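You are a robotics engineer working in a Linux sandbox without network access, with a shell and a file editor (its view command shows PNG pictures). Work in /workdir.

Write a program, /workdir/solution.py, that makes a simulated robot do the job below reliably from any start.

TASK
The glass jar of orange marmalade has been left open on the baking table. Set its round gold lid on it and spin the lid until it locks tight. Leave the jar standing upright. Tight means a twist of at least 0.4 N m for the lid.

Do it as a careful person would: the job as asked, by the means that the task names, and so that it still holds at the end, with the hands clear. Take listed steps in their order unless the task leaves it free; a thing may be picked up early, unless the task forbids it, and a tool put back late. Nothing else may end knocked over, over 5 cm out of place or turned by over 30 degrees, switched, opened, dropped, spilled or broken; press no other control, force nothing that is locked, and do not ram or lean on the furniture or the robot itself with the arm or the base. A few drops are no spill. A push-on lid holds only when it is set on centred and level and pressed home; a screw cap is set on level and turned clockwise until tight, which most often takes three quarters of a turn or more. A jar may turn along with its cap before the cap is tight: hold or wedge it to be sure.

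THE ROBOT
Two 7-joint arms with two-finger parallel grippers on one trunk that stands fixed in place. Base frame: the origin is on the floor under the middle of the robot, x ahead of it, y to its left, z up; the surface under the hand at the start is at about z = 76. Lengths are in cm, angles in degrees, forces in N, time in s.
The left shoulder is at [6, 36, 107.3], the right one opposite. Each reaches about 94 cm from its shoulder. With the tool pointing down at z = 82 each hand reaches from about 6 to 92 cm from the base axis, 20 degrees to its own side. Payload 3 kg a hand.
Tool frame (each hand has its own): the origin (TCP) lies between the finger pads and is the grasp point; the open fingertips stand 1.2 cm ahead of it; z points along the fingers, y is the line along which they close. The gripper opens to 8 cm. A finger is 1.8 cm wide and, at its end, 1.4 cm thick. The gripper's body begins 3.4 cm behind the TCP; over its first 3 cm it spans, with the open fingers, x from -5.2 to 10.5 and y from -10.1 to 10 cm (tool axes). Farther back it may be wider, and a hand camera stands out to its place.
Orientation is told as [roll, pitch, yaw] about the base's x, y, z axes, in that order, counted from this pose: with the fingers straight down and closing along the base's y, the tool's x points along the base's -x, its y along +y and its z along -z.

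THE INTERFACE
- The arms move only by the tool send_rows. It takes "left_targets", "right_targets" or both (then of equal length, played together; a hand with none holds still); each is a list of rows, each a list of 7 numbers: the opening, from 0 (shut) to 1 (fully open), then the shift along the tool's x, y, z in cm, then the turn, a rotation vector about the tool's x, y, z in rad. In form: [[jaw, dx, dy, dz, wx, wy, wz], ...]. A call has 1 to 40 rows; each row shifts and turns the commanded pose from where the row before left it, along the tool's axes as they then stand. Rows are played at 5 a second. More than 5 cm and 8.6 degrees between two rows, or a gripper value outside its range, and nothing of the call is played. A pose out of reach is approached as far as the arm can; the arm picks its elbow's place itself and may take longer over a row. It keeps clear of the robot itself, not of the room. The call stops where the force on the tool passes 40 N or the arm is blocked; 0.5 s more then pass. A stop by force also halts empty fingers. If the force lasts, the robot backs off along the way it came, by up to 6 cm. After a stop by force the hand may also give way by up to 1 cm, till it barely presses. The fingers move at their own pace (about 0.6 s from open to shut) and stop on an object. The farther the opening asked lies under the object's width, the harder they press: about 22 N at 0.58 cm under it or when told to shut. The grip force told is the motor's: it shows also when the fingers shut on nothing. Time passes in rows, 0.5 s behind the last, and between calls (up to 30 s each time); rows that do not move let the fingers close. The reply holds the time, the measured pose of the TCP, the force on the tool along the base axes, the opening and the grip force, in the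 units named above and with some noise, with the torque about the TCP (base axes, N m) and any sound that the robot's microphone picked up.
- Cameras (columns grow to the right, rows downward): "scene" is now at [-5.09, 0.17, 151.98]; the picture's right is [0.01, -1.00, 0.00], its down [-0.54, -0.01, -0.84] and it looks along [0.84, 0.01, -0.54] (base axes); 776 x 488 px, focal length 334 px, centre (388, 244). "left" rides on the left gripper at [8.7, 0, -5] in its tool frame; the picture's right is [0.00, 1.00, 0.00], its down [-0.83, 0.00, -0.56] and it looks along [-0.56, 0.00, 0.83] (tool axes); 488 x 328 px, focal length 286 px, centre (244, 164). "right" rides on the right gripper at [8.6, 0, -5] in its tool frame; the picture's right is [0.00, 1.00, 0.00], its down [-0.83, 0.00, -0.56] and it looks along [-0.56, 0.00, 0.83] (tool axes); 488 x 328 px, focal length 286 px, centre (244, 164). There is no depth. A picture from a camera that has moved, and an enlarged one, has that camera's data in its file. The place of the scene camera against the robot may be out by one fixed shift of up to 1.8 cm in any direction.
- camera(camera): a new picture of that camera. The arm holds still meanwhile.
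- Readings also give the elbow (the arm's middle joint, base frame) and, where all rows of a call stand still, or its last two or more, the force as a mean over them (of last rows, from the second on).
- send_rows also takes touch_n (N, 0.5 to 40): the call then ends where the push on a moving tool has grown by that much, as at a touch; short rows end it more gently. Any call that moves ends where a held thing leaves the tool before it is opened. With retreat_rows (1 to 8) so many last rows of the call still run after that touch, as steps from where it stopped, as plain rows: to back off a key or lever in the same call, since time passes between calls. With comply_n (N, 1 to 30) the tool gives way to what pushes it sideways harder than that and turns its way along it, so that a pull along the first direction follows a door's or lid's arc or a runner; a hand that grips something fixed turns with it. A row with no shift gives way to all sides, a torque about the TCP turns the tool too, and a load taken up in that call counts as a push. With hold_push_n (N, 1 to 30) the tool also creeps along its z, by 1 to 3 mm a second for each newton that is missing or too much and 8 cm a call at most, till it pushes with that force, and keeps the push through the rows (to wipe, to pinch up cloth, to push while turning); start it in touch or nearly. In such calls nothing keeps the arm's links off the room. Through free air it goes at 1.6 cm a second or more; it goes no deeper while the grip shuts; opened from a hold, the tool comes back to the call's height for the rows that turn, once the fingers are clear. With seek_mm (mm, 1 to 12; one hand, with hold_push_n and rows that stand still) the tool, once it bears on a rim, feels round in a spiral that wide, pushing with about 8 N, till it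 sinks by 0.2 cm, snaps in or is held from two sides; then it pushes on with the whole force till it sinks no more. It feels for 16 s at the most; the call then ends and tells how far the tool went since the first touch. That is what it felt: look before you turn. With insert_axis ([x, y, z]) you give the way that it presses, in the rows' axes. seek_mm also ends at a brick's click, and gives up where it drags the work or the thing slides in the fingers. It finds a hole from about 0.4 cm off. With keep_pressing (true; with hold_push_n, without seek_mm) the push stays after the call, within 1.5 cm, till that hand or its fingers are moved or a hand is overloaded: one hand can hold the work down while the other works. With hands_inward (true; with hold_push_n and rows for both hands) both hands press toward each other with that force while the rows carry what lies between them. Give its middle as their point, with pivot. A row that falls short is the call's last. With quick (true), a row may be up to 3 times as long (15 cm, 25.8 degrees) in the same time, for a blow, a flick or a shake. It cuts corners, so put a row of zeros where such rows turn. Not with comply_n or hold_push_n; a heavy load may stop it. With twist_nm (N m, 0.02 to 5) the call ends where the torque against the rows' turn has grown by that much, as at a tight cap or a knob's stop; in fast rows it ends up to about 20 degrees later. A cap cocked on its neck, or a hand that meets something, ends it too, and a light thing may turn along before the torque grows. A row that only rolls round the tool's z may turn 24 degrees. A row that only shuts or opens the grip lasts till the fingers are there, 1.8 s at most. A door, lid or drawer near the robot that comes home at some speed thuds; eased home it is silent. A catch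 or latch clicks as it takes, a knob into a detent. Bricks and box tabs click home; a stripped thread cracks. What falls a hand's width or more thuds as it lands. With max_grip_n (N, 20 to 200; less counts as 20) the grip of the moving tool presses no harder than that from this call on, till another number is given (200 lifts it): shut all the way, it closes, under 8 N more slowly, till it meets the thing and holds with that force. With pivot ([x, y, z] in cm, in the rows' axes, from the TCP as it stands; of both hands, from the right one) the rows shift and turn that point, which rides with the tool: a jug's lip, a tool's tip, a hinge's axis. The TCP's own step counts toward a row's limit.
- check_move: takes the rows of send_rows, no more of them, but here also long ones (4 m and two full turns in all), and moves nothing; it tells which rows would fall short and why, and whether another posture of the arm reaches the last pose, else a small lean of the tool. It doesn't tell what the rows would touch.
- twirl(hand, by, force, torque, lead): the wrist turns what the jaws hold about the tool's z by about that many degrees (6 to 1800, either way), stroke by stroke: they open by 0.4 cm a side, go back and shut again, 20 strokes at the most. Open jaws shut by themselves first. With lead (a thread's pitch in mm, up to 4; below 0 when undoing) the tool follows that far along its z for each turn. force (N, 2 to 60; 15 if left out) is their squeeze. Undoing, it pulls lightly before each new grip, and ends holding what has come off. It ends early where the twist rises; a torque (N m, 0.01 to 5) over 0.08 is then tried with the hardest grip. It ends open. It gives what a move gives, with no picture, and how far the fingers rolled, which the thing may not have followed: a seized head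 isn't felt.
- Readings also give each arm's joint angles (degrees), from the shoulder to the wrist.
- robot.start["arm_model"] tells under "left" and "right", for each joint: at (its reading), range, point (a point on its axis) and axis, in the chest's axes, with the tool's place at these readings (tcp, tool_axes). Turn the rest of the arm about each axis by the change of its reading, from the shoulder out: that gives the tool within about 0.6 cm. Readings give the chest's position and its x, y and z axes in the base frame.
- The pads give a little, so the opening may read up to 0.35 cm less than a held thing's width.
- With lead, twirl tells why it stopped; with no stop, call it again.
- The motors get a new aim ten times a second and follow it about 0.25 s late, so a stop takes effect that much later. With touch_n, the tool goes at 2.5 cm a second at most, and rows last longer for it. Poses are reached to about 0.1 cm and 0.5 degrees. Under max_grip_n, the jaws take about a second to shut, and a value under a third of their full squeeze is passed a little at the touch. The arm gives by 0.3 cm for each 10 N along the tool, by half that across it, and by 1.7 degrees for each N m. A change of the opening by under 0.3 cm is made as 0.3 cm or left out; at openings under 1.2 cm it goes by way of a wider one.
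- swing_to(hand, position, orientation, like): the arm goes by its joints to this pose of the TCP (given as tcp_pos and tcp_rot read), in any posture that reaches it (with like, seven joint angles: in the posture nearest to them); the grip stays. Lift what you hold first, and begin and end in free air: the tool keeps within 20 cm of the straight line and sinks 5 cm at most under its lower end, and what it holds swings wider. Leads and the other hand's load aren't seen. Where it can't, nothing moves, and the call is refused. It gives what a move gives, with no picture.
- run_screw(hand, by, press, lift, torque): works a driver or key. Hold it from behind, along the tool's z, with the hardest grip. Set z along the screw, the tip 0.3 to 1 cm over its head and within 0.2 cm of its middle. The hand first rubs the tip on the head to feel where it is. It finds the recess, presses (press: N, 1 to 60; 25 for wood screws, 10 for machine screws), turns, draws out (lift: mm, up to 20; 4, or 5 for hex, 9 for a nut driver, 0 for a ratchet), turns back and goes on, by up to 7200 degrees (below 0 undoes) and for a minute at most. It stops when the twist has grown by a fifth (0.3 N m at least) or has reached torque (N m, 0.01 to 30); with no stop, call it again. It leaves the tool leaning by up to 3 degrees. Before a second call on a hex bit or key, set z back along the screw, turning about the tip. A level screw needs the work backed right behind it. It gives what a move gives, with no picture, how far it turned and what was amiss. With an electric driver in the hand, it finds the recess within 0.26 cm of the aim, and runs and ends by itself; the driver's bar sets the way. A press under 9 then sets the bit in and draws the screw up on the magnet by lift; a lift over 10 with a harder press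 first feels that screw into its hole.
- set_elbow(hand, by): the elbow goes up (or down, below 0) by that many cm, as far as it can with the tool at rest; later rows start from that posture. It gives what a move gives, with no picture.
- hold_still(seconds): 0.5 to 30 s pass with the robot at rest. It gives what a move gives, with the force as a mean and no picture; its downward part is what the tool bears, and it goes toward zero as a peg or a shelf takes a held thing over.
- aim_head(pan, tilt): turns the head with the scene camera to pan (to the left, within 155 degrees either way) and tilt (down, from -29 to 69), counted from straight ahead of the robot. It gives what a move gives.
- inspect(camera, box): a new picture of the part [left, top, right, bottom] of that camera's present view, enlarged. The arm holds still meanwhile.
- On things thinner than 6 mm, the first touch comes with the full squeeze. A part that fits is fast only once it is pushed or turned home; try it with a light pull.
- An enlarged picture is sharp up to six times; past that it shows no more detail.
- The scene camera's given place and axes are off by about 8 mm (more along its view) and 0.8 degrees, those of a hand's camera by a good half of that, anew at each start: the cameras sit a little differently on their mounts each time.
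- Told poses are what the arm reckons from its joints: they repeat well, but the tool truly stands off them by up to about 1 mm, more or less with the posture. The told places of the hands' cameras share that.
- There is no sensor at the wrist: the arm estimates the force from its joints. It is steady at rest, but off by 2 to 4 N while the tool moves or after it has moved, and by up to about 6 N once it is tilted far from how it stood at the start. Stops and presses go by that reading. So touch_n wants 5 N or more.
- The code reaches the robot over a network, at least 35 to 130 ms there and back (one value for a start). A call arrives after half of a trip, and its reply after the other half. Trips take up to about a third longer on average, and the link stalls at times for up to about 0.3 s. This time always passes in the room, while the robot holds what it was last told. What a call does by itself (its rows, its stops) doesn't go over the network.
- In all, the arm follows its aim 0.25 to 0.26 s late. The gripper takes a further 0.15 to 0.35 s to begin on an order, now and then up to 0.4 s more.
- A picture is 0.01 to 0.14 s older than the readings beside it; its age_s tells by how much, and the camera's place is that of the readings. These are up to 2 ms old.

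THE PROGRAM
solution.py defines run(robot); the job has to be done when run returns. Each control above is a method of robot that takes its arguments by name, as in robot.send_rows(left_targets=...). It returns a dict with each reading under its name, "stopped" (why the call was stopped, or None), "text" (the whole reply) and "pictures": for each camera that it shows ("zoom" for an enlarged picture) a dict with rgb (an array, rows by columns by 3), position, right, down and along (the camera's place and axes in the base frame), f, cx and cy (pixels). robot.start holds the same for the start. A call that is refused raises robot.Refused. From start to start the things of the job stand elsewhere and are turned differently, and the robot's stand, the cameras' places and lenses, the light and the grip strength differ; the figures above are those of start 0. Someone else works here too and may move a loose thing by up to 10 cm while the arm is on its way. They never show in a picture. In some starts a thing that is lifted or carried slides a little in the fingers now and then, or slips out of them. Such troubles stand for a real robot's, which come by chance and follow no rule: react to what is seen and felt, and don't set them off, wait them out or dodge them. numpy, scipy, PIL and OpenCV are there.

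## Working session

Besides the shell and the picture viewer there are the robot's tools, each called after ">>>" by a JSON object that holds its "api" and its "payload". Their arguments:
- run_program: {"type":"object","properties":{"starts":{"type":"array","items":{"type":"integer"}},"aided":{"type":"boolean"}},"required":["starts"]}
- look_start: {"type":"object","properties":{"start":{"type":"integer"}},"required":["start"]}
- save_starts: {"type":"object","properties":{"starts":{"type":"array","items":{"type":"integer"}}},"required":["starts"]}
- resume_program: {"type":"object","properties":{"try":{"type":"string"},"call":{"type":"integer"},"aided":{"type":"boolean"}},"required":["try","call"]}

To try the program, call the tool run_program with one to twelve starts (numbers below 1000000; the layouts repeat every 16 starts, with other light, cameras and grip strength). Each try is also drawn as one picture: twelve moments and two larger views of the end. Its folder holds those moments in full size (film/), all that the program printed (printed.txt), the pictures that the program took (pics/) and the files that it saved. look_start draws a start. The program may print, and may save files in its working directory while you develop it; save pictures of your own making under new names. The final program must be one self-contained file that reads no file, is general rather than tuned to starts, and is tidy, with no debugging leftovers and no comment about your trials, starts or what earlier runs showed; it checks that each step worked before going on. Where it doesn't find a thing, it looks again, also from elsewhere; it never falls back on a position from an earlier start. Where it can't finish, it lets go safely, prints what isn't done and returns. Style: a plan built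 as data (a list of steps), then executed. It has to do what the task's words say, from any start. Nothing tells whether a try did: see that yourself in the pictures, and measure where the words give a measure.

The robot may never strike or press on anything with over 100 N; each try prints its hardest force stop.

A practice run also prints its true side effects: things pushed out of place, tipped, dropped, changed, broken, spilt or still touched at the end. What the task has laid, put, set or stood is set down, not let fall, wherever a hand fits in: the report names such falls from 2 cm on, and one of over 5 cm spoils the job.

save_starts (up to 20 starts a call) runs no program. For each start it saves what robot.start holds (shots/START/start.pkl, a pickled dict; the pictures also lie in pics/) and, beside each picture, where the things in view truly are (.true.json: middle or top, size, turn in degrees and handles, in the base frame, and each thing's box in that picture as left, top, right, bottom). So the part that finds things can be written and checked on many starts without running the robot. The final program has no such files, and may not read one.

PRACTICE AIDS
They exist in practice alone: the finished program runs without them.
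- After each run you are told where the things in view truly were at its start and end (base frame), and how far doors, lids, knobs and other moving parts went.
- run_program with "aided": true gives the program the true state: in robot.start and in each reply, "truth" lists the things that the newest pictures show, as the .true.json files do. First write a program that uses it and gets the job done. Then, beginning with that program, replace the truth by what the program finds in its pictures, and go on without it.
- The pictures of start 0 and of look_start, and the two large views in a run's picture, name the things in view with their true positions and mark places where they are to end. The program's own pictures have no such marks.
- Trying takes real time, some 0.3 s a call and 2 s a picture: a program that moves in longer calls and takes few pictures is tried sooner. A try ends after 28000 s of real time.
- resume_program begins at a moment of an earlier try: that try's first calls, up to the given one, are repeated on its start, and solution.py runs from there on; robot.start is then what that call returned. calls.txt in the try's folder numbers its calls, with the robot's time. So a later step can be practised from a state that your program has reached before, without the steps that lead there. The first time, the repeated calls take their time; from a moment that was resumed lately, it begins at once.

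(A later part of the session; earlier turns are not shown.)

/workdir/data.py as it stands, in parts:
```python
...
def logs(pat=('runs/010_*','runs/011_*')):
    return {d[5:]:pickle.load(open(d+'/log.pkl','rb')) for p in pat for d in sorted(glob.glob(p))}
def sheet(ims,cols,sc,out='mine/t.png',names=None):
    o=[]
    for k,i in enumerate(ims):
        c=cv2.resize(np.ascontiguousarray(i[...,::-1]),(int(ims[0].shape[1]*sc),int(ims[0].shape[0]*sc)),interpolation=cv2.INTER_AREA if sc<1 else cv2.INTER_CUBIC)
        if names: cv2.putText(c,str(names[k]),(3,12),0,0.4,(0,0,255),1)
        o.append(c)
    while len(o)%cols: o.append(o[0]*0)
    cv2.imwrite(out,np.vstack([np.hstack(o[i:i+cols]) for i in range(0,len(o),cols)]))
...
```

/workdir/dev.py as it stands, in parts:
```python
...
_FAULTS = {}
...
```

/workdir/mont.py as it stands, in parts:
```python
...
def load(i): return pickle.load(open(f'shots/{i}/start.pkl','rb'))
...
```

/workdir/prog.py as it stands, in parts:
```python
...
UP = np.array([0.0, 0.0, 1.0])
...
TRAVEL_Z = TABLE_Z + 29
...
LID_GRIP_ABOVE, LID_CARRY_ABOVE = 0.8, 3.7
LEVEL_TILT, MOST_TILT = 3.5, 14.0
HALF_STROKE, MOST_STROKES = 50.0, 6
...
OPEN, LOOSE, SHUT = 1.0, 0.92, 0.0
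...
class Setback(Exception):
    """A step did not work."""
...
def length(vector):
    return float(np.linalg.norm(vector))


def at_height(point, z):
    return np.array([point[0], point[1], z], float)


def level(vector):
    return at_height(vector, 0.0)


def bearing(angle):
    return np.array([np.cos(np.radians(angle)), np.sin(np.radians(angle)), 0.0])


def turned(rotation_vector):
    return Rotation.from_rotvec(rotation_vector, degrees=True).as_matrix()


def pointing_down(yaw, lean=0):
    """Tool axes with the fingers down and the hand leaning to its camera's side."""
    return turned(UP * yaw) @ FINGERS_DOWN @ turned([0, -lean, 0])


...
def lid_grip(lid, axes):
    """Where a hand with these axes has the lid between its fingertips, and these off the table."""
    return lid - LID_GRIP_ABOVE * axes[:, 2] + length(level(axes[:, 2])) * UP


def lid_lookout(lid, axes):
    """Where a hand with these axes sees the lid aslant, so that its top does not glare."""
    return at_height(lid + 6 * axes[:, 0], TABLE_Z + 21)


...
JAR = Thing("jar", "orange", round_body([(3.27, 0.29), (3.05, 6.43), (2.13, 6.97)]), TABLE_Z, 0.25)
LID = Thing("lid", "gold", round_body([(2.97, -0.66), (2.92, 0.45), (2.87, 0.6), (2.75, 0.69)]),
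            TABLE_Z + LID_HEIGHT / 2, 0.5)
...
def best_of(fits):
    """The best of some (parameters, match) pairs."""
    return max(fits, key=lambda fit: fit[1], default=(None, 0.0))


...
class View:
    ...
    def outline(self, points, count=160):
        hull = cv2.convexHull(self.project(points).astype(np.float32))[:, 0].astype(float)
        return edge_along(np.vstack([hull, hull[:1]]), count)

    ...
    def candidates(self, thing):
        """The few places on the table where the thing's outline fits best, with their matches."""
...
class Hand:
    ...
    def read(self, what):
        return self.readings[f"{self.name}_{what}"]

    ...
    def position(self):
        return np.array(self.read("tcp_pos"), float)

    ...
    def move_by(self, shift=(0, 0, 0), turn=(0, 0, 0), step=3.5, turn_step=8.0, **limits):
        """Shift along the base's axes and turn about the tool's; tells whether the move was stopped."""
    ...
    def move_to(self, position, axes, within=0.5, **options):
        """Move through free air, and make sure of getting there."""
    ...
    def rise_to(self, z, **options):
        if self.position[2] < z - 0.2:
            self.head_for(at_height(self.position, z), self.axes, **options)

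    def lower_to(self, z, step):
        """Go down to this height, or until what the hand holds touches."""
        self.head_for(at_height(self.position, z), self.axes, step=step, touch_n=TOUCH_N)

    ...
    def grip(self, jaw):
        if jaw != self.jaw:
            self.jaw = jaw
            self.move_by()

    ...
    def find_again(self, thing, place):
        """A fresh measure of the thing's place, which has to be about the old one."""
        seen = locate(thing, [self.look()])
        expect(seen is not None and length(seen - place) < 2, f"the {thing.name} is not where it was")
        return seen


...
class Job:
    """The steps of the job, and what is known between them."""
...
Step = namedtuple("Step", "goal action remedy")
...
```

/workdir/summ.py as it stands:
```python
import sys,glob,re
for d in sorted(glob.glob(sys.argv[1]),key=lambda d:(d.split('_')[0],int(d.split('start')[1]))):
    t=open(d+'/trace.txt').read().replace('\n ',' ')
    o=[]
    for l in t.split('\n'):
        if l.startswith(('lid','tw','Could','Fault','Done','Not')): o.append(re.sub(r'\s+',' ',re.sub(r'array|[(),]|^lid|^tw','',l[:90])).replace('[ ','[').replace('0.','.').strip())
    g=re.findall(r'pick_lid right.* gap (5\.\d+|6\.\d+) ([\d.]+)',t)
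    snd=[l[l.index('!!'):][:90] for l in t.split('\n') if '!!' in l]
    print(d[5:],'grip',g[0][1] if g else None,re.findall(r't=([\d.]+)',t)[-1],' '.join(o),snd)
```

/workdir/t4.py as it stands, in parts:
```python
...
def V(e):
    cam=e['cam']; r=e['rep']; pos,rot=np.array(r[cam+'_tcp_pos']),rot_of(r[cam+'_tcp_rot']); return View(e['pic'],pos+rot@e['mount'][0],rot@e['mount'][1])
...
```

```bash
cd /workdir && cat > faults.py <<'E'


def _after(name, fn, times=1, before=False):
    orig = getattr(Job, name); n = [times]
    def w(self, *a, **k):
        go = n[0] > 0; n[0] -= 1
        if go and before: fn(self)
        r = orig(self, *a, **k)
        if go and not before: fn(self)
        return r
    w.__name__ = name
    setattr(Job, name, w)
    g = globals()
    for st in [v for v in g.values() if isinstance(v, Step)]:
        if st.action is orig: _OVER[st.goal] = w
_OVER = {}
Step.action = property(lambda s: _OVER.get(s[0], s[1]))
def off_seat(d, ang): _after('line_up_lid', lambda j: j.right.move_by(d * bearing(ang), step=.3))
def tilt(d): _after('pick_lid', lambda j: j.right.move_by(turn=(0, d, 0), turn_step=3))
def _drop(h): h.grip(OPEN); h.move_by(4 * UP if h.name == 'right' else (0, 0, 0)); h.grip(SHUT)
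def drop_on_jar(d=0): _after('line_up_lid', lambda j: (j.right.move_by(d * bearing(20)), _drop(j.right)))
def drop_early():
    def f(j): j.right.move_by((80.2 - j.right.position[2]) * UP + [-2, -3, 0]); j.right.grip(OPEN); j.right.move_by(10 * UP); j.right.grip(SHUT)
    _after('pick_lid', f)
def _raise(j): raise Setback('injected')
def false_spin(): _after('spin_lid', _raise)
def false_tighten(): _after('tighten_lid', _raise)
def jar_slip(n):
    cnt = [0]; orig = Job.carry_jar
    def w(j, place):
        cnt[0] += 1
        if cnt[0] != n: return orig(j, place)
        j.left.move_by(0.7 * UP, step=.4); j.left.move_by(0.4 * level(place - j.jar), step=1.2); j.left.grip(OPEN); raise Setback('injected slip')
    Job.carry_jar = w
def lean(r):
    global right_reaches
    o = right_reaches
    right_reaches = lambda p, a, reach=None: o(p, a, reach or r)
def heading(h):
    global JAR_HEADINGS
    JAR_HEADINGS = (h,)
def stale(what, d): _after('survey', lambda j: setattr(j, what, getattr(j, what) + np.array([*d, 0.])))
def never_seats(): _after('line_up_lid', _raise, times=99)
def move_lid(xy, yaw=0, lean_=0):
    def f(j):
        r = j.right; ax = pointing_down(yaw, lean_)
        r.move_to(lid_lookout(j.lid, ax), ax); j.lid = r.find_again(LID, j.lid)
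        r.move_to(lid_grip(j.lid, ax) + 5 * UP, ax); r.move_to(lid_grip(j.lid, ax), ax, step=1); r.grip(SHUT); r.move_by(1 * UP)
        p = lid_grip(at_height(xy, j.lid[2]), ax); r.move_to(p + UP, ax, step=1); r.lower_to(p[2], .4); r.grip(OPEN); r.rise_to(TRAVEL_Z)
    _after('survey', f)
_POS = {0: (63, 14, 100), 1: (46, 29, 110), 2: (59, 17, 104), 3: (45, 37, 105), 4: (48, 28, 105), 5: (56, 26, 107), 6: (48, 36, 104), 7: (58, 23, 100),
        8: (51, 37, 99), 9: (61, 21, 100), 10: (54, 20, 101), 11: (57, 24, 104), 12: (49, 23, 106), 13: (67, 19, 100), 14: (62, 31, 102), 15: (56, 28, 108)}
def _set(d): _FAULTS.update({_POS[k]: v for k, v in d.items()})
E
cat > mk.sh <<'E'
#!/bin/bash
cat prog.py dev.py faults.py > solution.py; echo "_set($1)" >> solution.py; python -c "import solution"
E
chmod +x mk.sh; ./mk.sh '{9:"off_seat(.25,0)",11:"off_seat(.4,100)",5:"tilt(8)",4:"tilt(-10)",15:"drop_on_jar(.3)",10:"drop_early()",13:"false_spin()",2:"lean(72)"}'
```

```text
(no output)
```

>>> {"api": "run_program", "payload": {"starts": [9,11,5,4,15,10,13,2], "aided": true}}

```text
start 9: the program ran to its end; ended at 136 s after 84 calls; force stops 0; side effects: none; picture: runs/018_start9/film.png
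truly, at the start (base frame, cm): jam jar middle [67.1, 4.3, 81.1], turned 127.0 degrees; lid middle [73.0, -8.0, 76.7], turned -90.0 degrees; dough ball middle [95.0, 13.4, 77.4]; dough ball middle [96.2, 9.1, 77.3]; dough ball middle [96.1, 3.9, 77.4]
truly, at the end (base frame, cm): jam jar middle [67.1, 4.4, 81.1], turned 127.0 degrees; lid middle [67.1, 4.4, 85.9], turned -2.0 degrees; dough ball middle [95.0, 13.4, 77.4]; dough ball middle [96.2, 9.1, 77.3]
Fault off_seat(.25,0)
Done: the lid is tight and the jar stands upright.

start 11: the program ran to its end; ended at 121 s after 77 calls; force stops 0; side effects: none; picture: runs/018_start11/film.png
truly, at the start (base frame, cm): jam jar middle [67.8, 1.0, 81.1], turned 170.0 degrees; lid middle [73.0, -8.0, 76.7], turned -90.0 degrees
truly, at the end (base frame, cm): jam jar middle [67.8, 1.0, 81.1], turned 169.0 degrees; lid middle [67.8, 1.0, 85.9], turned -5.0 degrees; dough ball middle [95.0, 13.4, 77.4]; dough ball middle [91.4, -5.3, 77.3]
Fault off_seat(.4,100)
Done: the lid is tight and the jar stands upright.

start 5: the program ran to its end; ended at 134 s after 81 calls; force stops 0; side effects: none; picture: runs/018_start5/film.png
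truly, at the start (base frame, cm): jam jar middle [62.0, 11.0, 81.1], turned 72.0 degrees; lid middle [73.0, -13.0, 76.7], turned -90.0 degrees; dough ball middle [93.2, -15.6, 77.3]; dough ball middle [91.4, -10.2, 77.3]
truly, at the end (base frame, cm): jam jar middle [61.9, 11.0, 81.1], turned 71.0 degrees; lid middle [61.9, 11.0, 85.9], turned -1.0 degrees
Fault tilt(8)
Done: the lid is tight and the jar stands upright.

start 4: the program ran to its end; ended at 201 s after 117 calls; force stops 0; side effects: none; picture: runs/018_start4/film.png
truly, at the start (base frame, cm): jam jar middle [57.4, 15.3, 81.1], turned 128.0 degrees; lid middle [73.0, -8.0, 76.7], turned -90.0 degrees; dough ball middle [93.2, -10.6, 77.3]; dough ball middle [91.4, -5.3, 77.3]
truly, at the end (base frame, cm): jam jar middle [57.4, 15.3, 81.1], turned 127.0 degrees; lid middle [57.4, 15.3, 85.9], turned -1.0 degrees
Fault tilt(-10)
Could not set the lid on the jar: the lid hangs askew in the fingers.
Done: the lid is tight and the jar stands upright.

start 15: the program ran to its end; ended at 216 s after 128 calls; force stops 0; side effects: none; picture: runs/018_start15/film.png
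truly, at the start (base frame, cm): jam jar middle [64.7, 6.8, 81.1], turned 65.0 degrees; lid middle [78.0, -8.0, 76.7], turned -90.0 degrees
truly, at the end (base frame, cm): jam jar middle [64.6, 6.7, 81.1], turned 65.0 degrees; lid middle [64.6, 6.7, 85.9], turned -3.0 degrees
Fault drop_on_jar(.3)
Could not set the lid on the jar: the lid slipped out of the fingers.
Done: the lid is tight and the jar stands upright.

start 10: the program ran to its end; ended at 192 s after 112 calls; force stops 0; side effects: none; picture: runs/018_start10/film.png
truly, at the start (base frame, cm): jam jar middle [65.8, -1.8, 81.1], turned -30.0 degrees; lid middle [68.0, -13.0, 76.7], turned -90.0 degrees; dough ball middle [90.0, 8.4, 77.4]
truly, at the end (base frame, cm): jam jar middle [65.8, -1.7, 81.1], turned -31.0 degrees; lid middle [65.8, -1.7, 85.9], turned 0.0 degrees; dough ball middle [90.0, 8.4, 77.4]; dough ball middle [91.2, 4.0, 77.3]; dough ball middle [91.1, -1.1, 77.4]; dough ball middle [86.4, -10.3, 77.3]; tray of dough balls middle [91.6, -2.5, 77.4], turned -87.0 degrees; dough ball middle [88.2, -15.6, 77.3]; dough ball middle [91.1, -5.5, 77.2]; dough ball middle [94.9, 8.3, 77.4]; dough ball middle [94.7, 4.4, 77.2]
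Fault drop_early()
Could not set the lid on the jar: the lid slipped out of the fingers.
Done: the lid is tight and the jar stands upright.

start 13: the program ran to its end; ended at 287 s after 164 calls; force stops 0; side effects: none; picture: runs/018_start13/film.png
truly, at the start (base frame, cm): jam jar middle [64.9, 1.1, 81.1], turned -55.0 degrees; lid middle [78.0, -8.0, 76.7], turned -90.0 degrees; dough ball middle [100.0, 13.4, 77.4]; dough ball middle [101.2, 9.0, 77.3]; dough ball middle [101.1, 3.9, 77.4]; dough ball middle [96.4, -5.3, 77.3]; dough ball middle [104.9, 13.3, 77.4]
truly, at the end (base frame, cm): jam jar middle [64.7, 1.1, 81.1], turned -55.0 degrees; lid middle [64.7, 1.1, 85.9], turned 41.0 degrees
Fault false_spin()
Could not spin the lid down: injected.
Done: the lid is tight and the jar stands upright.

start 2: the program ran to its end; ended at 124 s after 79 calls; force stops 0; side effects: none; picture: runs/018_start2/film.png
truly, at the start (base frame, cm): jam jar middle [72.9, -1.4, 81.1], turned 23.0 degrees; lid middle [78.0, -13.0, 76.7], turned -90.0 degrees
truly, at the end (base frame, cm): jam jar middle [72.9, -1.5, 81.1], turned 17.0 degrees; lid middle [72.9, -1.5, 85.9], turned 39.0 degrees; dough ball middle [96.4, -10.2, 77.3]; dough ball middle [101.1, -1.1, 77.4]
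Fault lean(72)
Done: the lid is tight and the jar stands upright.
```

```bash
cd /workdir && python summ.py 'runs/018_*' | cut -c1-900; for s in 9 11; do grep -E -A3 -B3 'seek|felt|feel' runs/018_start$s/trace.txt | cut -c1-330 | head -12; done; grep -E 'seat_lid|^lid' runs/018_start4/trace.txt | cut -c1-170 | head -14
```

```text
018_start2 grip 38.6 124.1 Fault lean72 [-.05 .05 1.13] .9 [-.05 .05 1.06] 1.0 [.02 -.02 1.02] 1.1 [.03 .02 -. ] .5 [.03 . -.01] .4 [.04 -.1 -.31] .7 .02 .48 .59 .52 .51 .58 .52 .57 .61 .62 .82 .88 .83 .94 [-. -.02 -.31] 1.0 Done: the lid is tight and the jar stands upright. []
018_start4 grip 32.3 200.5 Fault tilt-10 [-.1 .16 1.27] 14.8 Could not set the lid on the jar: the lid hangs askew in the fingers. [-.15 .08 1.5 ] 1.4 [.04 -. 1.06] 1.7 [.01 .01 .01] 1.4 [.01 .01 .01] 1.3 [-.01 .05 -.27] 1.2 -.05 .35 .60 .55 .51 .66 .61 .60 .76 .79 .75 .57 .56 .62 [. .01 -.28] 1.2 Done: the lid is tight and the jar stands upright. []
018_start5 grip 27.9 133.7 Fault tilt8 [-. -.1 1.64] 6.2 [.03 -.08 1.68] .5 [.01 .06 .9 ] .4 [-.02 .03 .04] 1.3 [.02 .01 .02] 1.4 [-. .02 -.27] 1.1 -.11 .17 .16 .22 .29 .34 .42 .51 .53 .56 .57 .59 .57 .49 [.01 . -.28] 1.5 Done: the lid is tight and the jar stands upright. []
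018_start9 grip 24.3 135.6 Fault off_seat.250 [.06 .01 1.2 ] 1.2 [-. .09 1.03] 1.2 [.06 .01 1.04] 1.2 [-.02 -.04 1.05] 1.2 [.23 .02 .73] 1.0 [-.04 .04 .01] 1.1 [-.05 .02 -.01] .7 [-.05 .05 -.29] .7 .26 .81 .96 1.03 1.07 1.02 1.05 1.04 1.05 .92 .92 .84 .86 .87 [.04 .02 -.29] .8 Done: the lid is tight and the jar stands upright. ["!! ['t: 62.8', 'left_tcp_pos: [66.92, 4.79, 81.66]', 'left_tcp_rot: [9.4, 89.8, 124.5]', '"]
018_start10 grip 43.4 191.5 Fault drop_early Could not set the lid on the jar: the lid slipped out of the fingers. None [.07 .1 1.42] 1.7 [.06 . 1.04] 1.8 [-.05 .02 .05] 1.1 [-.04 .01 .05] 1.2 [-.05 .08 -.21] 1.2 -.38 .11 .24 .28 .35 .40 .42 .39 .40 .71 [.02 .02 -.23] 1.2 Done: the lid is tight and the jar stands upright. []
018_start11 grip 38.1 120.7 Fault off_seat.4100 [-.05 -.05 1.53] .8 [.01 -.03 .93] 1.1 [-.07 .36 .77] 1.1 [-.02 .07 .05] 1.6 [-.02 .07 .04] 1.3 [-.04 .01 -.25] 1.4 .07 .69 .73 .72 .80 .85 .91 .91 .81 .96 1.16 [-.01 -.01 -.26] 1.6 Done: the lid is tight and the jar stands upright. ["!! ['t: 56.2', 'left_tcp_pos: [67.46, 1.63, 81.63]', 'left_tcp_rot: [-165.2, 89.8, -50.5]'"]
018_start13 grip 42.7 286.9 Fault false_spin [.03 .18 1.57] 1.8 [-.03 .06 1.17] 1.2 [-.04 .05 1.06] 1.2 [-.03 -.05 .85] 1.2 [.07 -.05 .96] 1.1 [-.04 .05 1.05] 1.2 [-.04 .04 .94] 1.2 [-. .03 .04] 1.2 [-.02 .03 .04] 1.0 [-.04 .05 -.27] .8 Could not spin the lid down: injected. [-.01 . -.26] .9 [.02 .03 1.49] 1.4 [-.02 .05 1.06] .6 [-.03 .05 .02] .7 [-.03 .04 .02] .4 [-.02 .01 -.26] .5 -.02 .54 .58 .69 .69 .63 .59 .56 .62 .65 .64 .68 .90 [-. .04 -.27] .6 Done: the lid is tight and the jar stands upright. []
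018_start15 grip 28.0 216.1 Fault drop_on_jar.3 [-. -.09 1.46] 1.2 [. .04 1.03] 1.3 Could not set the lid on the jar: the lid slipped out of the fingers. [. .03 .04] 1.4 [.06 -.05 1.55] 1.3 [.06 -.05 .99] 1.4 [-.02 .08 1. ] 1.4 [-.03 -.03 1. ] 1.5 [-. .01 .06] 1.4 [.01 .01 .05] 1.3 [-.01 .03 -.23] 1.3 -.04 .43 .58 .61 .62 .70 .64 .68 .76 .93 [.01 .02 -.24] 1.4 Done: the lid is tight and the jar stands upright. []
# 10 seat_lid/see_rim left [('jam jar', [57.4, 15.3, 81.1], 128.0, 0), ('lid', [73.0, -7.9, 89.2], -90.0, 10)]
t=49.4 seat_lid right [57.36, 15.36, 90.13] [0.2, -10.4, 115.0] F [1.1, -0.7, 0.0] gap 5.93 32.0  
t=50.7 seat_lid right [57.35, 15.3, 88.55] [0.2, -10.4, 115.0] F [0.6, 0.0, 0.6] gap 5.93 31.8  
# 11 seat_lid/line_up_lid/see_carried_lid/see_lid left [('jam jar', [57.4, 15.3, 81.1], 128.0, 0), ('lid', [57.3, 15.5, 87.8], -90.0, 11)]
lid (array([-0.1 ,  0.16,  1.27]), 14.8)
# 20 seat_lid/see_rim left [('jam jar', [57.4, 15.3, 81.1], 128.0, 0), ('lid', [73.3, -8.1, 89.2], -90.0, 1)]
t=123.1 seat_lid right [57.27, 15.33, 90.05] [0.0, 0.5, 115.0] F [1.5, -0.4, -0.3] gap 5.93 32.1  
t=124.5 seat_lid right [57.27, 15.35, 88.55] [0.0, 0.5, 115.0] F [0.4, -0.9, 0.3] gap 5.93 32.2  
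# 21 seat_lid/line_up_lid/see_carried_lid/see_lid left [('jam jar', [57.4, 15.3, 81.1], 128.0, 0), ('lid', [57.2, 15.4, 87.8], -90.0, 0)]
lid (array([-0.15,  0.08,  1.5 ]), 1.4)
t=125.9 seat_lid/line_up_lid right [57.46, 15.23, 88.09] [0.0, 0.5, 115.0] F [1.0, -0.5, 0.0] gap 5.93 31.5  
# 22 seat_lid/line_up_lid/see_carried_lid/see_lid left [('jam jar', [57.4, 15.3, 81.1], 128.0, 0), ('lid', [57.4, 15.3, 87.3], -90.0, 1)]
lid (array([ 0.04, -0.  ,  1.06]), 1.7)
t=128.7 seat_lid right [57.44, 15.27, 87.0] [-0.1, 0.4, 115.0] F [-1.7, -1.7, 4.0] gap 5.93 31.7  
```

```bash
cd /workdir && sed -i 's/^LEVEL_TILT, MOST_TILT = 3.5, 14.0/LEVEL_TILT, MOST_TILT = 3.5, 9.0/' prog.py && python - <<'E'
s=open('faults.py').read()
s=s.replace("r.grip(SHUT); r.move_by(1 * UP)","r.grip(SHUT); r.move_by(15 * UP)").replace("r.move_to(p + UP, ax, step=1);","r.move_to(p + 15 * UP, ax); r.move_to(p + UP, ax, step=2);")
s=s.replace("_POS =","""def in_finger_tilt(d):
    o = Job.lid_grip_axes
    Job.lid_grip_axes = lambda j, jar: o(j, jar) @ turned([0, d, 0])
    _after('pick_lid', lambda j: j.right.move_by(turn=(0, -d, 0), turn_step=3))
_POS =""")
open('faults.py','w').write(s)
E
./mk.sh '{3:"jar_slip(1)",6:"jar_slip(2)",7:"heading(-95)",14:"heading(-40)",8:"stale(\"jar\",(4,-7))",9:"stale(\"lid\",(-6,-6))",12:"never_seats()",10:"false_tighten()",11:"move_lid((68,-6.8),0)",0:"move_lid((61,3),90)",13:"move_lid((82,2),25,20)",5:"in_finger_tilt(7)"}'
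```

```text
(no output)
```

>>> {"api": "run_program", "payload": {"starts": [3,6,7,14,8,9,12,10,11,0,13,5], "aided": true}}

```text
start 3: the program ran to its end; ended at 183 s after 109 calls; force stops 0; side effects: none; picture: runs/019_start3/film.png
truly, at the start (base frame, cm): jam jar middle [62.3, 24.4, 81.1], turned 16.0 degrees; lid middle [73.0, -3.0, 76.7], turned -90.0 degrees
truly, at the end (base frame, cm): jam jar middle [62.3, 24.3, 81.1], turned 9.0 degrees; lid middle [62.3, 24.3, 85.9], turned -7.0 degrees
Fault jar_slip(1)
Could not stand the jar where both hands work: injected slip.
Done: the lid is tight and the jar stands upright.

start 6: the program ran to its end; ended at 225 s after 128 calls; force stops 0; side effects: none; picture: runs/019_start6/film.png
truly, at the start (base frame, cm): jam jar middle [70.8, 23.6, 81.1], turned -87.0 degrees; lid middle [73.0, -13.0, 76.7], turned -90.0 degrees
truly, at the end (base frame, cm): jam jar middle [71.0, 23.6, 81.1], turned -86.0 degrees; lid middle [71.0, 23.6, 85.9], turned 1.0 degrees; spare baking tray middle [97.5, 44.0, 77.4], turned -92.0 degrees
Fault jar_slip(2)
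Could not leave the jar standing in its place: injected slip.
Could not leave the jar standing in its place: the left hand was stopped (stopped in row 7 (left hand): the force on the tool changed by as much as was asked; the commanded pose now lies on the row's
Done: the lid is tight and the jar stands upright.

start 7: the program ran to its end; ended at 137 s after 79 calls; force stops 0; side effects: none; picture: runs/019_start7/film.png
truly, at the start (base frame, cm): jam jar middle [75.0, 10.3, 81.1], turned 160.0 degrees; lid middle [73.0, -3.0, 76.7], turned -90.0 degrees; dough ball middle [95.0, 18.4, 77.4]
truly, at the end (base frame, cm): jam jar middle [75.1, 10.3, 81.1], turned 159.0 degrees; lid middle [75.1, 10.3, 86.0], turned 1.0 degrees; dough ball middle [95.0, 18.4, 77.4]; dough ball middle [96.2, 14.0, 77.3]; dough ball middle [99.9, 18.3, 77.4]; dough ball middle [96.1, 8.9, 77.4]; dough ball middle [99.7, 14.4, 77.2]; tray of dough balls middle [96.6, 7.5, 77.4], turned -87.0 degrees; dough ball middle [100.2, 10.3, 77.3]; dough ball middle [96.1, 4.5, 77.2]; dough ball middle [91.4, -0.3, 77.3]; dough ball middle [104.0, 19.0, 77.3]; dough ball middle [105.2, 14.9, 77.4]; dough ball middle [100.7, 4.7, 77.3]; dough ball middle [96.1, -0.6, 77.4]; dough ball middle [104.8, 10.6, 77.4]
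Fault heading(-95)
Done: the lid is tight and the jar stands upright.

start 14: the program ran to its end; ended at 276 s after 130 calls; force stops 0; side effects: none; picture: runs/019_start14/film.png
truly, at the start (base frame, cm): jam jar middle [55.3, 10.6, 81.1], turned -156.0 degrees; lid middle [68.0, -8.0, 76.7], turned -90.0 degrees; dough ball middle [90.0, 13.4, 77.4]; spare baking tray middle [92.5, 49.0, 77.4], turned -92.0 degrees; dough ball middle [91.2, 9.1, 77.3]; dough ball middle [94.9, 13.3, 77.4]
truly, at the end (base frame, cm): jam jar middle [55.2, 10.5, 81.1], turned -156.0 degrees; lid middle [68.0, -8.0, 76.7], turned -90.0 degrees; dough ball middle [86.4, -5.2, 77.3]; dough ball middle [88.2, -10.6, 77.3]
Fault heading(-40)
Could not pick up the lid: the lid is not where it was.
Could not pick up the lid: the lid is not where it was.
Could not take hold of the jar: the jar is not where it was.
Could not take hold of the jar: the jar is not where it was.
Could not take hold of the jar: the jar is not where it was.
Could not take hold of the jar: the jar is not where it was.
Could not take hold of the jar: the jar is not where it was.
Could not take hold of the jar: the jar is not where it was.
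Not done: pick up the lid; set the lid on the jar; spin the lid down; tighten the lid; leave the jar standing in its place.

start 8: the program ran to its end; ended at 167 s after 98 calls; force stops 0; side effects: none; picture: runs/019_start8/film.png
truly, at the start (base frame, cm): jam jar middle [59.8, 26.6, 81.1], turned 147.0 degrees; lid middle [68.0, -8.0, 76.7], turned -90.0 degrees
truly, at the end (base frame, cm): jam jar middle [59.9, 26.7, 81.1], turned 146.0 degrees; lid middle [59.9, 26.7, 85.9], turned -1.0 degrees; dough ball middle [86.4, -5.2, 77.3]; dough ball middle [88.2, -10.6, 77.3]
Fault stale("jar",(4,-7))
Could not take hold of the jar: the jar is not where it was.
Done: the lid is tight and the jar stands upright.

start 9: the program ran to its end; ended at 170 s after 92 calls; force stops 0; side effects: none; picture: runs/019_start9/film.png
truly, at the start (base frame, cm): jam jar middle [67.1, 4.3, 81.1], turned 127.0 degrees; lid middle [73.0, -8.0, 76.7], turned -90.0 degrees; dough ball middle [95.0, 13.4, 77.4]; dough ball middle [96.2, 9.1, 77.3]; dough ball middle [96.1, 3.9, 77.4]
truly, at the end (base frame, cm): jam jar middle [67.1, 4.2, 81.1], turned 127.0 degrees; lid middle [67.1, 4.2, 86.0], turned 6.0 degrees; dough ball middle [95.0, 13.4, 77.4]; dough ball middle [96.2, 9.1, 77.3]
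Fault stale("lid",(-6,-6))
Could not pick up the lid: the lid is not where it was.
Done: the lid is tight and the jar stands upright.

start 12: the program ran to its end; ended at 593 s after 314 calls; force stops 0; side effects: none; picture: runs/019_start12/film.png
truly, at the start (base frame, cm): jam jar middle [56.2, 13.5, 81.1], turned -142.0 degrees; lid middle [68.0, -8.0, 76.7], turned -90.0 degrees
truly, at the end (base frame, cm): jam jar middle [55.7, 13.3, 81.1], turned -141.0 degrees; lid middle [65.0, -3.1, 76.7], turned -92.0 degrees; dough ball middle [86.4, -5.3, 77.3]; dough ball middle [88.2, -10.6, 77.3]
Fault never_seats()
Could not set the lid on the jar: injected.
Could not set the lid on the jar: injected.
Could not set the lid on the jar: injected.
Could not set the lid on the jar: injected.
Could not set the lid on the jar: injected.
Could not set the lid on the jar: injected.
Could not set the lid on the jar: the right hand was stopped (stopped in row 5 (right hand): the held thing left the tool; the commanded pose is now the measured one).
Could not set the lid on the jar: injected.
Not done: set the lid on the jar; spin the lid down; tighten the lid; leave the jar standing in its place.

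start 10: the program ran to its end; ended at 229 s after 134 calls; force stops 0; side effects: none; picture: runs/019_start10/film.png
truly, at the start (base frame, cm): jam jar middle [65.8, -1.8, 81.1], turned -30.0 degrees; lid middle [68.0, -13.0, 76.7], turned -90.0 degrees; dough ball middle [90.0, 8.4, 77.4]
truly, at the end (base frame, cm): jam jar middle [65.7, -1.7, 81.1], turned -32.0 degrees; lid middle [65.7, -1.7, 85.9], turned -1.0 degrees; dough ball middle [90.0, 8.4, 77.4]; dough ball middle [91.2, 4.0, 77.3]; dough ball middle [86.4, -10.3, 77.3]; dough ball middle [91.1, -1.1, 77.4]; dough ball middle [88.2, -15.6, 77.3]; tray of dough balls middle [91.6, -2.5, 77.4], turned -87.0 degrees; dough ball middle [91.1, -5.5, 77.2]; dough ball middle [94.9, 8.3, 77.4]; dough ball middle [94.7, 4.4, 77.2]
Fault false_tighten()
Could not tighten the lid: injected.
Could not leave the jar standing in its place: the jar is not where it was.
Could not leave the jar standing in its place: the jar is not where it was.
Done: the lid is tight and the jar stands upright.

start 11: the program ran to its end; ended at 92 s after 98 calls; force stops 1, the hardest at 44 N; side effects: jam jar/cap is still touched; picture: runs/019_start11/film.png
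truly, at the start (base frame, cm): jam jar middle [67.8, 1.0, 81.1], turned 170.0 degrees; lid middle [73.0, -8.0, 76.7], turned -90.0 degrees
truly, at the end (base frame, cm): jam jar middle [68.0, 1.7, 81.1], turned 169.0 degrees; lid middle [53.9, -15.9, 105.2], turned -90.0 degrees
Fault move_lid((68,-6.8),0)
Could not find the jar and the lid: the right hand was stopped (stopped in row 7 (right hand): the force on the tool passed its limit at 44 N (the readings are from after the stop); the commanded pose
Could not find the jar and the lid: no lid is seen lying on the table.
Could not find the jar and the lid: no lid is seen lying on the table.
Could not find the jar and the lid: no lid is seen lying on the table.
Could not find the jar and the lid: no lid is seen lying on the table.
Could not find the jar and the lid: no lid is seen lying on the table.
Could not find the jar and the lid: no lid is seen lying on the table.
Could not find the jar and the lid: no lid is seen lying on the table.
ERR Traceback (most recent call last): |   File "solution.py", line 797, in run |     _run(spy) |     ~~~~^^^^^ |   File "solution.py", line 746, in run |     job.let_go() |     ~~~~~~~~~~^^ |   File

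start 0: the program ran to its end; ended at 132 s after 84 calls; force stops 1, the hardest at 40 N; side effects: none; picture: runs/019_start0/film.png
truly, at the start (base frame, cm): jam jar middle [61.0, -6.1, 81.1], turned 2.0 degrees; lid middle [73.0, -8.0, 76.7], turned -90.0 degrees; dough ball middle [95.0, 13.4, 77.4]; dough ball middle [96.2, 9.0, 77.3]; dough ball middle [91.4, -5.3, 77.3]; dough ball middle [96.1, 3.9, 77.4]; tray of dough balls middle [96.6, 2.5, 77.4], turned -87.0 degrees; dough ball middle [96.1, -0.5, 77.2]; dough ball middle [99.9, 13.3, 77.4]; dough ball middle [99.7, 9.4, 77.2]; dough ball middle [100.2, 5.3, 77.3]; dough ball middle [96.1, -5.6, 77.4]; dough ball middle [93.2, -10.6, 77.3]
truly, at the end (base frame, cm): jam jar middle [61.2, -6.2, 81.1], turned 1.0 degrees; lid middle [61.2, -6.2, 85.9], turned -5.0 degrees
Fault move_lid((61,3),90)
Could not find the jar and the lid: the right hand was stopped (stopped in row 5 (right hand): the force on the tool passed its limit at 40 N (the readings are from after the stop); the commanded pose
Done: the lid is tight and the jar stands upright.

start 13: the program ran to its end; ended at 180 s after 111 calls; force stops 0; side effects: none; picture: runs/019_start13/film.png
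truly, at the start (base frame, cm): jam jar middle [64.9, 1.1, 81.1], turned -55.0 degrees; lid middle [78.0, -8.0, 76.7], turned -90.0 degrees; dough ball middle [100.0, 13.4, 77.4]; dough ball middle [101.2, 9.0, 77.3]; dough ball middle [101.1, 3.9, 77.4]; dough ball middle [96.4, -5.3, 77.3]; dough ball middle [104.9, 13.3, 77.4]
truly, at the end (base frame, cm): jam jar middle [64.8, 1.1, 81.1], turned -55.0 degrees; lid middle [64.8, 1.1, 85.9], turned 89.0 degrees
Fault move_lid((82,2),25,20)
Could not pick up the lid: the lid is not where it was.
Done: the lid is tight and the jar stands upright.

start 5: the program ran to its end; ended at 150 s after 83 calls; force stops 0; side effects: none; picture: runs/019_start5/film.png
truly, at the start (base frame, cm): jam jar middle [62.0, 11.0, 81.1], turned 72.0 degrees; lid middle [73.0, -13.0, 76.7], turned -90.0 degrees; dough ball middle [93.2, -15.6, 77.3]; dough ball middle [91.4, -10.2, 77.3]
truly, at the end (base frame, cm): jam jar middle [61.9, 11.0, 81.1], turned 69.0 degrees; lid middle [61.9, 11.0, 85.9], turned -2.0 degrees
Fault in_finger_tilt(7)
Done: the lid is tight and the jar stands upright.
```

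```bash
cd /workdir && python summ.py 'runs/019_start9' | cut -c1-900;  python summ.py 'runs/019_start10' | cut -c1-900; python summ.py 'runs/019_start5' | cut -c1-900; grep -B4 -A2 'STOP.*left hand' runs/019_start6/trace.txt | cut -c1-200; grep -B5 -A6 'held thing left' runs/019_start12/trace.txt | cut -c1-190|head -24; cat > t8.py <<'E'
from t4 import *
L=logs(('runs/019_start14','runs/019_start10'))
ims=[];names=[]
for k in L:
    for i,e in enumerate(L[k]):
        t=e['tag']
        if t in('hold_jar','pick_lid','leave_jar'):
            v=V(e); th=LID if t=='pick_lid' else JAR; c=v.candidates(th); p,m=best_of(c)
            T=e['known']['lid' if th is LID else 'jam jar']['centre']
            print(k[-2:],i,t,e['rep'][e['cam']+'_tcp_pos'],None if p is None else (p-T[:2]).round(2),round(m,2))
            if (m<th.least_match or length(p-T[:2])>1) and sum(n.startswith(k[-2:]+t) for n in names)<2:
                img=e['pic']['rgb'].copy()
                for q in v.outline(th.shape+at_height(T,th.z))[0]: cv2.circle(img,tuple(np.round(q).astype(int)),1,(0,255,0),-1)
                ims.append(img); names.append(k[-2:]+t+str(i))
sheet(ims,3,1,names=names)
E
python t8.py
```

```text
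019_start9 grip 25.3 169.7 Fault stale"lid"-6-6 Could not pick up the lid: the lid is not where it was. [-.04 .14 1.55] .7 [-.01 -.02 .92] 1.2 [-.01 -.01 . ] 1.1 [-.01 -.02 -.01] .8 [-. -.03 -.32] .8 .20 .81 .97 .86 1.10 [-.01 .04 -.32] .8 Done: the lid is tight and the jar stands upright. []
019_start10 grip 44.2 228.6 Fault false_tighten [-.01 .01 1.51] 1.6 [.01 .01 1.03] 2.0 [-.03 . .05] 1.4 [-.03 -. .04] 1.3 [-.04 .08 -.23] 1.2 -.23 .04 .10 .14 .15 .24 .34 .37 .43 .50 .52 .56 .61 .80 [-.01 -.01 -.24] .9 Could not tighten the lid: injected. [-.02 .03 -.24] 1.0 -.21 .44 .79 [-. -. -.26] 1.0 Could not leave the jar standing in its place: the jar is not where it was. [.02 -. -.25] 1.4 Could not leave the jar standing in its place: the jar is not where it was. [-.05 -.01 -.27] 1.3 Done: the lid is tight and the jar stands upright. []
019_start5 grip 28.3 149.8 Fault in_finger_tilt7 [.08 .05 1.35] 8.0 [.2 -.01 1.43] .4 [-.04 .02 1.07] .7 [-.01 .06 .54] .8 [-.13 .02 .04] 1.6 [-.03 .01 .04] 1.6 [. .04 -.26] 1.2 -.12 .42 .44 .43 .52 .56 .64 .58 .46 .47 .61 .75 .62 .68 [-.03 .05 -.26] 1.5 Done: the lid is tight and the jar stands upright. ["!! ['t: 75.2', 'left_tcp_pos: [61.46, 11.73, 81.6]', 'left_tcp_rot: [147.0, 89.2, -98.5]',"]
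# 24 hold_jar/close_on_jar/see_rim/see_lid left [('jam jar', [65.7, 18.2, 81.1], -89.0, 0), ('lid', [65.7, 18.2, 85.9], -2.0, 0)]
lid (array([ 3.72,  3.32, -0.27]), 0.4)
t=167.7 leave_jar/clear_right right [54.09, -16.03, 104.91] [0.3, -0.1, 60.2] F [0.5, 0.5, -1.6] gap 7.99 0.0  
t=168.7 leave_jar/carry_jar left [65.37, 18.61, 82.26] [-26.3, 89.9, 88.4] F [0.4, -1.1, -1.6] gap 7.11 39.6  
t=172.8 leave_jar/carry_jar left [70.48, 23.97, 82.5] [-117.3, 89.9, -2.8] F [-0.9, -0.7, 3.3] gap 7.07 40.1  STOP stopped in row 7 (left hand): the force on the tool changed by as much as was asked; 
Could not leave the jar standing in its place: the left hand was stopped (stopped in row 7 (left hand): the force on the tool changed by as much as was asked; the commanded pose now lies on the row's 
t=173.6 let_go/clear_right right [53.98, -16.01, 104.98] [0.2, -0.1, 60.0] F [0.0, -0.1, -1.8] gap 7.99 0.0  
t=174.8 let_go/release_jar left [70.48, 23.97, 82.5] [-127.5, 89.8, -12.9] F [-0.8, -0.4, 3.5] gap 7.07 40.3  STOP stopped in row 3 (left hand): the force on the tool changed by as much as was asked; 
t=176.8 let_go/release_jar left [70.5, 23.98, 82.52] [-133.5, 89.9, -18.9] F [-0.1, -0.7, 4.0] gap 7.99 0.0  
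t=179.8 let_go/release_jar left [67.97, 29.44, 82.43] [-121.0, 89.9, -6.4] F [2.5, 0.0, 2.1] gap 7.99 0.1  
t=499.3 pick_lid right [67.41, -7.95, 80.61] [0.0, -0.1, 115.2] F [0.0, -0.1, 1.4] gap 7.94 0.1  
t=501.1 pick_lid right [67.55, -8.02, 77.43] [0.1, -0.1, 114.7] F [-0.4, 0.3, 2.1] gap 7.94 0.0  
t=502.9 pick_lid right [67.56, -8.03, 77.44] [0.1, -0.1, 114.7] F [-0.5, 0.1, 1.9] gap 5.95 20.7  
t=504.9 pick_lid right [67.5, -8.02, 90.04] [0.1, -0.1, 114.7] F [-0.7, 0.8, -0.6] gap 5.95 21.1  
# 79 seat_lid/see_rim left [('jam jar', [55.7, 13.3, 81.1], -141.0, 0), ('lid', [67.5, -8.0, 89.3], -92.0, 0)]
t=506.6 seat_lid right [63.58, -0.9, 90.04] [0.1, 0.1, 114.6] F [0.0, 0.0, 0.2] gap 4.86 1.3  STOP stopped in row 5 (right hand): the held thing left the tool; the commanded pose is now the 
Could not set the lid on the jar: the right hand was stopped (stopped in row 5 (right hand): the held thing left the tool; the commanded pose is now the measured one).
t=508.4 take_lid_off right [63.56, -0.94, 90.03] [0.2, 0.1, 114.5] F [0.3, -0.2, 1.2] gap 8.0 0.1  
# 80 take_lid_off left [('jam jar', [55.7, 13.3, 81.1], -141.0, 0), ('lid', [64.9, -3.2, 76.7], -92.0, 0)]
lid None
t=510.9 let_go/clear_right right [63.5, -0.92, 105.03] [0.1, 0.1, 114.6] F [0.5, 0.6, -0.7] gap 8.0 0.1  
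t=513.0 let_go/clear_right right [53.97, -15.9, 104.92] [-0.1, 0.2, 59.8] F [0.8, 1.2, 0.8] gap 8.0 0.1  
t=514.1 let_go/release_jar left [55.33, 14.0, 81.66] [101.0, 90.0, -143.6] F [-0.3, -0.2, -1.3] gap 8.0 0.1  
14 4 hold_jar [44.77, 19.67, 92.97] [-0.14  0.08] 0.42
14 5 hold_jar [45.2, 19.04, 83.07] [-0.12  0.04] 0.47
14 6 hold_jar [49.85, 15.1, 81.63] [-0.09  0.02] 0.33
14 8 pick_lid [72.77, -11.86, 97.08] [-0.01  0.19] 0.44
14 11 hold_jar [44.61, 19.62, 92.97] [-0.19  0.04] 0.41
14 12 hold_jar [45.18, 19.0, 82.97] [-0.13 -0.01] 0.45
14 13 hold_jar [49.87, 15.06, 81.67] [-0.15 -0.01] 0.3
14 15 pick_lid [72.85, -11.98, 97.02] [-0.01  0.25] 0.46
14 18 hold_jar [44.29, 19.64, 93.04] [-0.09  0.15] 0.41
14 19 hold_jar [45.17, 19.03, 82.96] [-0.05  0.07] 0.45
14 20 hold_jar [49.86, 15.09, 81.62] [ 0.48 -0.09] 0.25
14 23 hold_jar [44.65, 19.59, 93.04] [ 0.22 -0.01] 0.33
14 24 hold_jar [45.37, 18.83, 83.01] [-0.09  0.04] 0.48
14 25 hold_jar [49.84, 15.09, 81.54] [ 0.51 -0.11] 0.23
14 28 hold_jar [44.52, 19.57, 93.08] [-0.11  0.1 ] 0.42
14 29 hold_jar [45.08, 19.03, 82.96] [-0.07  0.08] 0.46
14 30 hold_jar [49.8, 15.03, 81.56] [ 0.47 -0.11] 0.23
14 33 hold_jar [44.35, 19.6, 93.06] [-0.17  0.11] 0.42
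14 34 hold_jar [45.02, 18.95, 82.91] [-0.03  0.06] 0.46
14 35 hold_jar [49.82, 15.07, 81.65] [0.48 0.02] 0.24
14 38 hold_jar [44.73, 19.64, 93.03] [-0.15  0.1 ] 0.42
14 39 hold_jar [45.07, 19.03, 83.0] [-0.03  0.08] 0.47
14 40 hold_jar [49.83, 15.0, 81.62] [0.55 0.01] 0.24
14 43 hold_jar [44.48, 19.59, 93.01] [-0.17  0.08] 0.41
14 44 hold_jar [45.15, 18.95, 82.94] [-0.04  0.09] 0.44
14 45 hold_jar [49.78, 15.11, 81.59] [ 0.48 -0.09] 0.22
10 4 hold_jar [59.99, 10.87, 93.02] [-0.15  0.  ] 0.43
10 5 hold_jar [60.16, 10.01, 82.93] [-0.06  0.1 ] 0.4
10 6 hold_jar [62.86, 4.64, 81.63] [-0.03  0.04] 0.4
10 8 pick_lid [70.82, -18.43, 96.98] [-0.11  0.14] 0.75
10 9 pick_lid [67.88, -12.72, 82.0] [-0.01  0.01] 0.81
10 19 leave_jar [63.09, 4.41, 81.64] [-0.03  0.06] 0.24
10 22 hold_jar [59.98, 11.11, 93.01] [-0.16 -0.03] 0.28
10 23 hold_jar [60.05, 10.04, 82.96] [-0.03 -0.02] 0.4
10 24 hold_jar [62.67, 4.7, 81.58] [-0.01  0.04] 0.28
10 26 leave_jar [62.91, 4.34, 81.63] [-0.01  0.05] 0.25
10 29 hold_jar [60.0, 10.94, 93.02] [-0.15 -0.05] 0.25
10 30 hold_jar [60.06, 10.03, 82.97] [-0.06  0.05] 0.38
10 31 hold_jar [62.7, 4.71, 81.61] [-0.06  0.06] 0.27
10 33 leave_jar [62.82, 4.42, 81.66] [-0.03  0.01] 0.25
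```

View /workdir/mine/t.png

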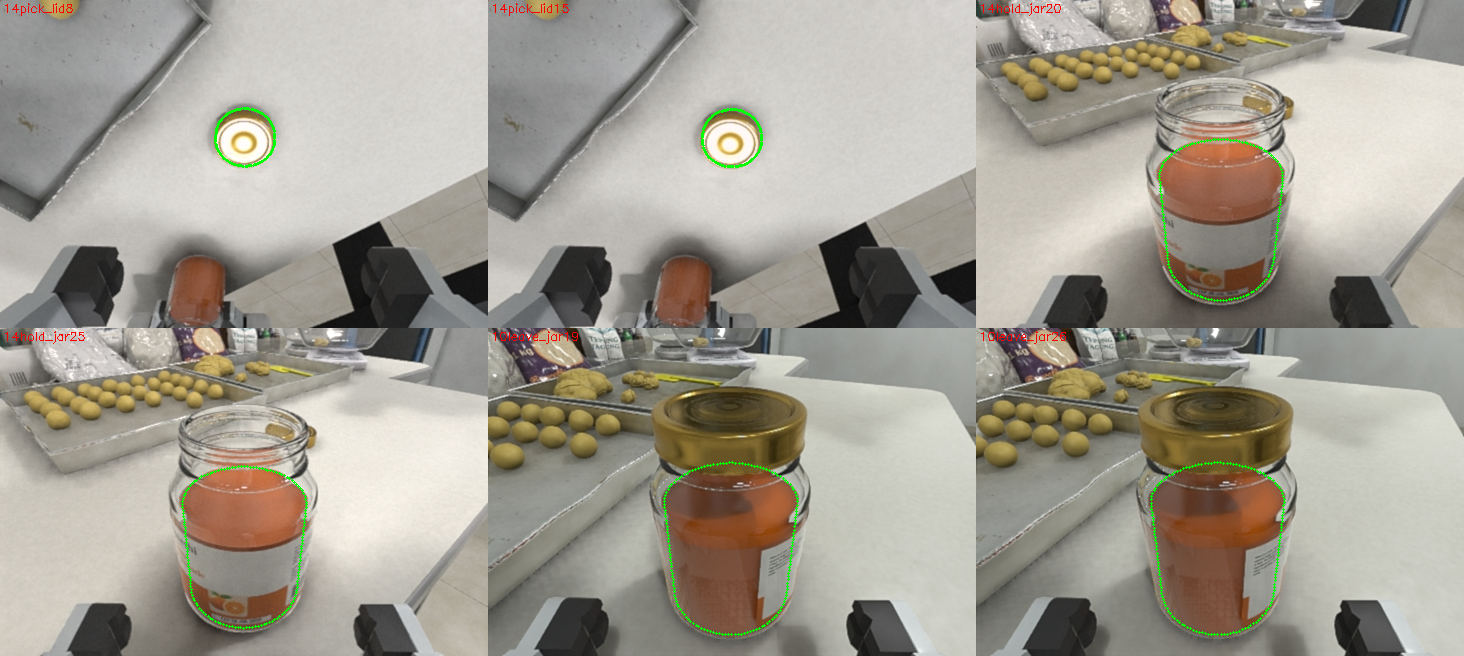

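```bash
cd /workdir && cat > t9.py <<'E'
from t4 import *
import glob,pickle
S=collections.defaultdict(list)
for d in sorted(glob.glob('runs/01[456789]_*')):
    if d.endswith(('019_start11','019_start0','019_start12','019_start13')): continue
    L=pickle.load(open(d+'/log.pkl','rb')); n=collections.Counter()
    for i,e in enumerate(L):
        t=e['tag']
        if t in('hold_jar','pick_lid','leave_jar') and e['mount'] is not None:
            z=e['rep'][e['cam']+'_tcp_pos'][2]; key=(t,round(z/4)); n[key]+=1
            if n[key]>1: continue
            v=V(e); th=LID if t=='pick_lid' else JAR; c=sorted(v.candidates(th),key=lambda f:-f[1])
            p,m=c[0]; near=max([f[1] for f in c if 2<length(f[0]-p)<6],default=0); far=max([f[1] for f in c if length(f[0]-p)>=6],default=0)
            S[key].append((m,near,far))
for k,v in S.items():
    v=np.array(v); print(k,len(v),'best',np.sort(v[:,0])[:5].round(2),'med %.2f'%np.median(v[:,0]),'near',np.sort(v[:,1])[-3:].round(2),'far',np.sort(v[:,2])[-3:].round(2))
E
time python t9.py
```

```text
('hold_jar', 23) 49 best [0.31 0.33 0.37 0.39 0.4 ] med 0.50 near [0.3 0.3 0.3] far [0. 0. 0.]
('hold_jar', 21) 49 best [0.39 0.4  0.42 0.43 0.44] med 0.54 near [0. 0. 0.] far [0.24 0.25 0.25]
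('hold_jar', 20) 49 best [0.3  0.32 0.33 0.38 0.38] med 0.46 near [0.19 0.2  0.2 ] far [0.21 0.21 0.22]
('pick_lid', 24) 49 best [0.44 0.62 0.62 0.62 0.63] med 0.70 near [0.   0.   0.08] far [0.24 0.25 0.26]
('pick_lid', 21) 29 best [0.63 0.65 0.71 0.73 0.73] med 0.76 near [0.07 0.07 0.08] far [0. 0. 0.]
('pick_lid', 20) 22 best [0.64 0.65 0.68 0.7  0.7 ] med 0.73 near [0.07 0.07 0.07] far [0. 0. 0.]
('leave_jar', 20) 20 best [0.24 0.25 0.26 0.28 0.29] med 0.33 near [0.17 0.17 0.21] far [0.19 0.19 0.21]
real	0m13.753s
user	0m13.443s
sys	0m0.309s
```

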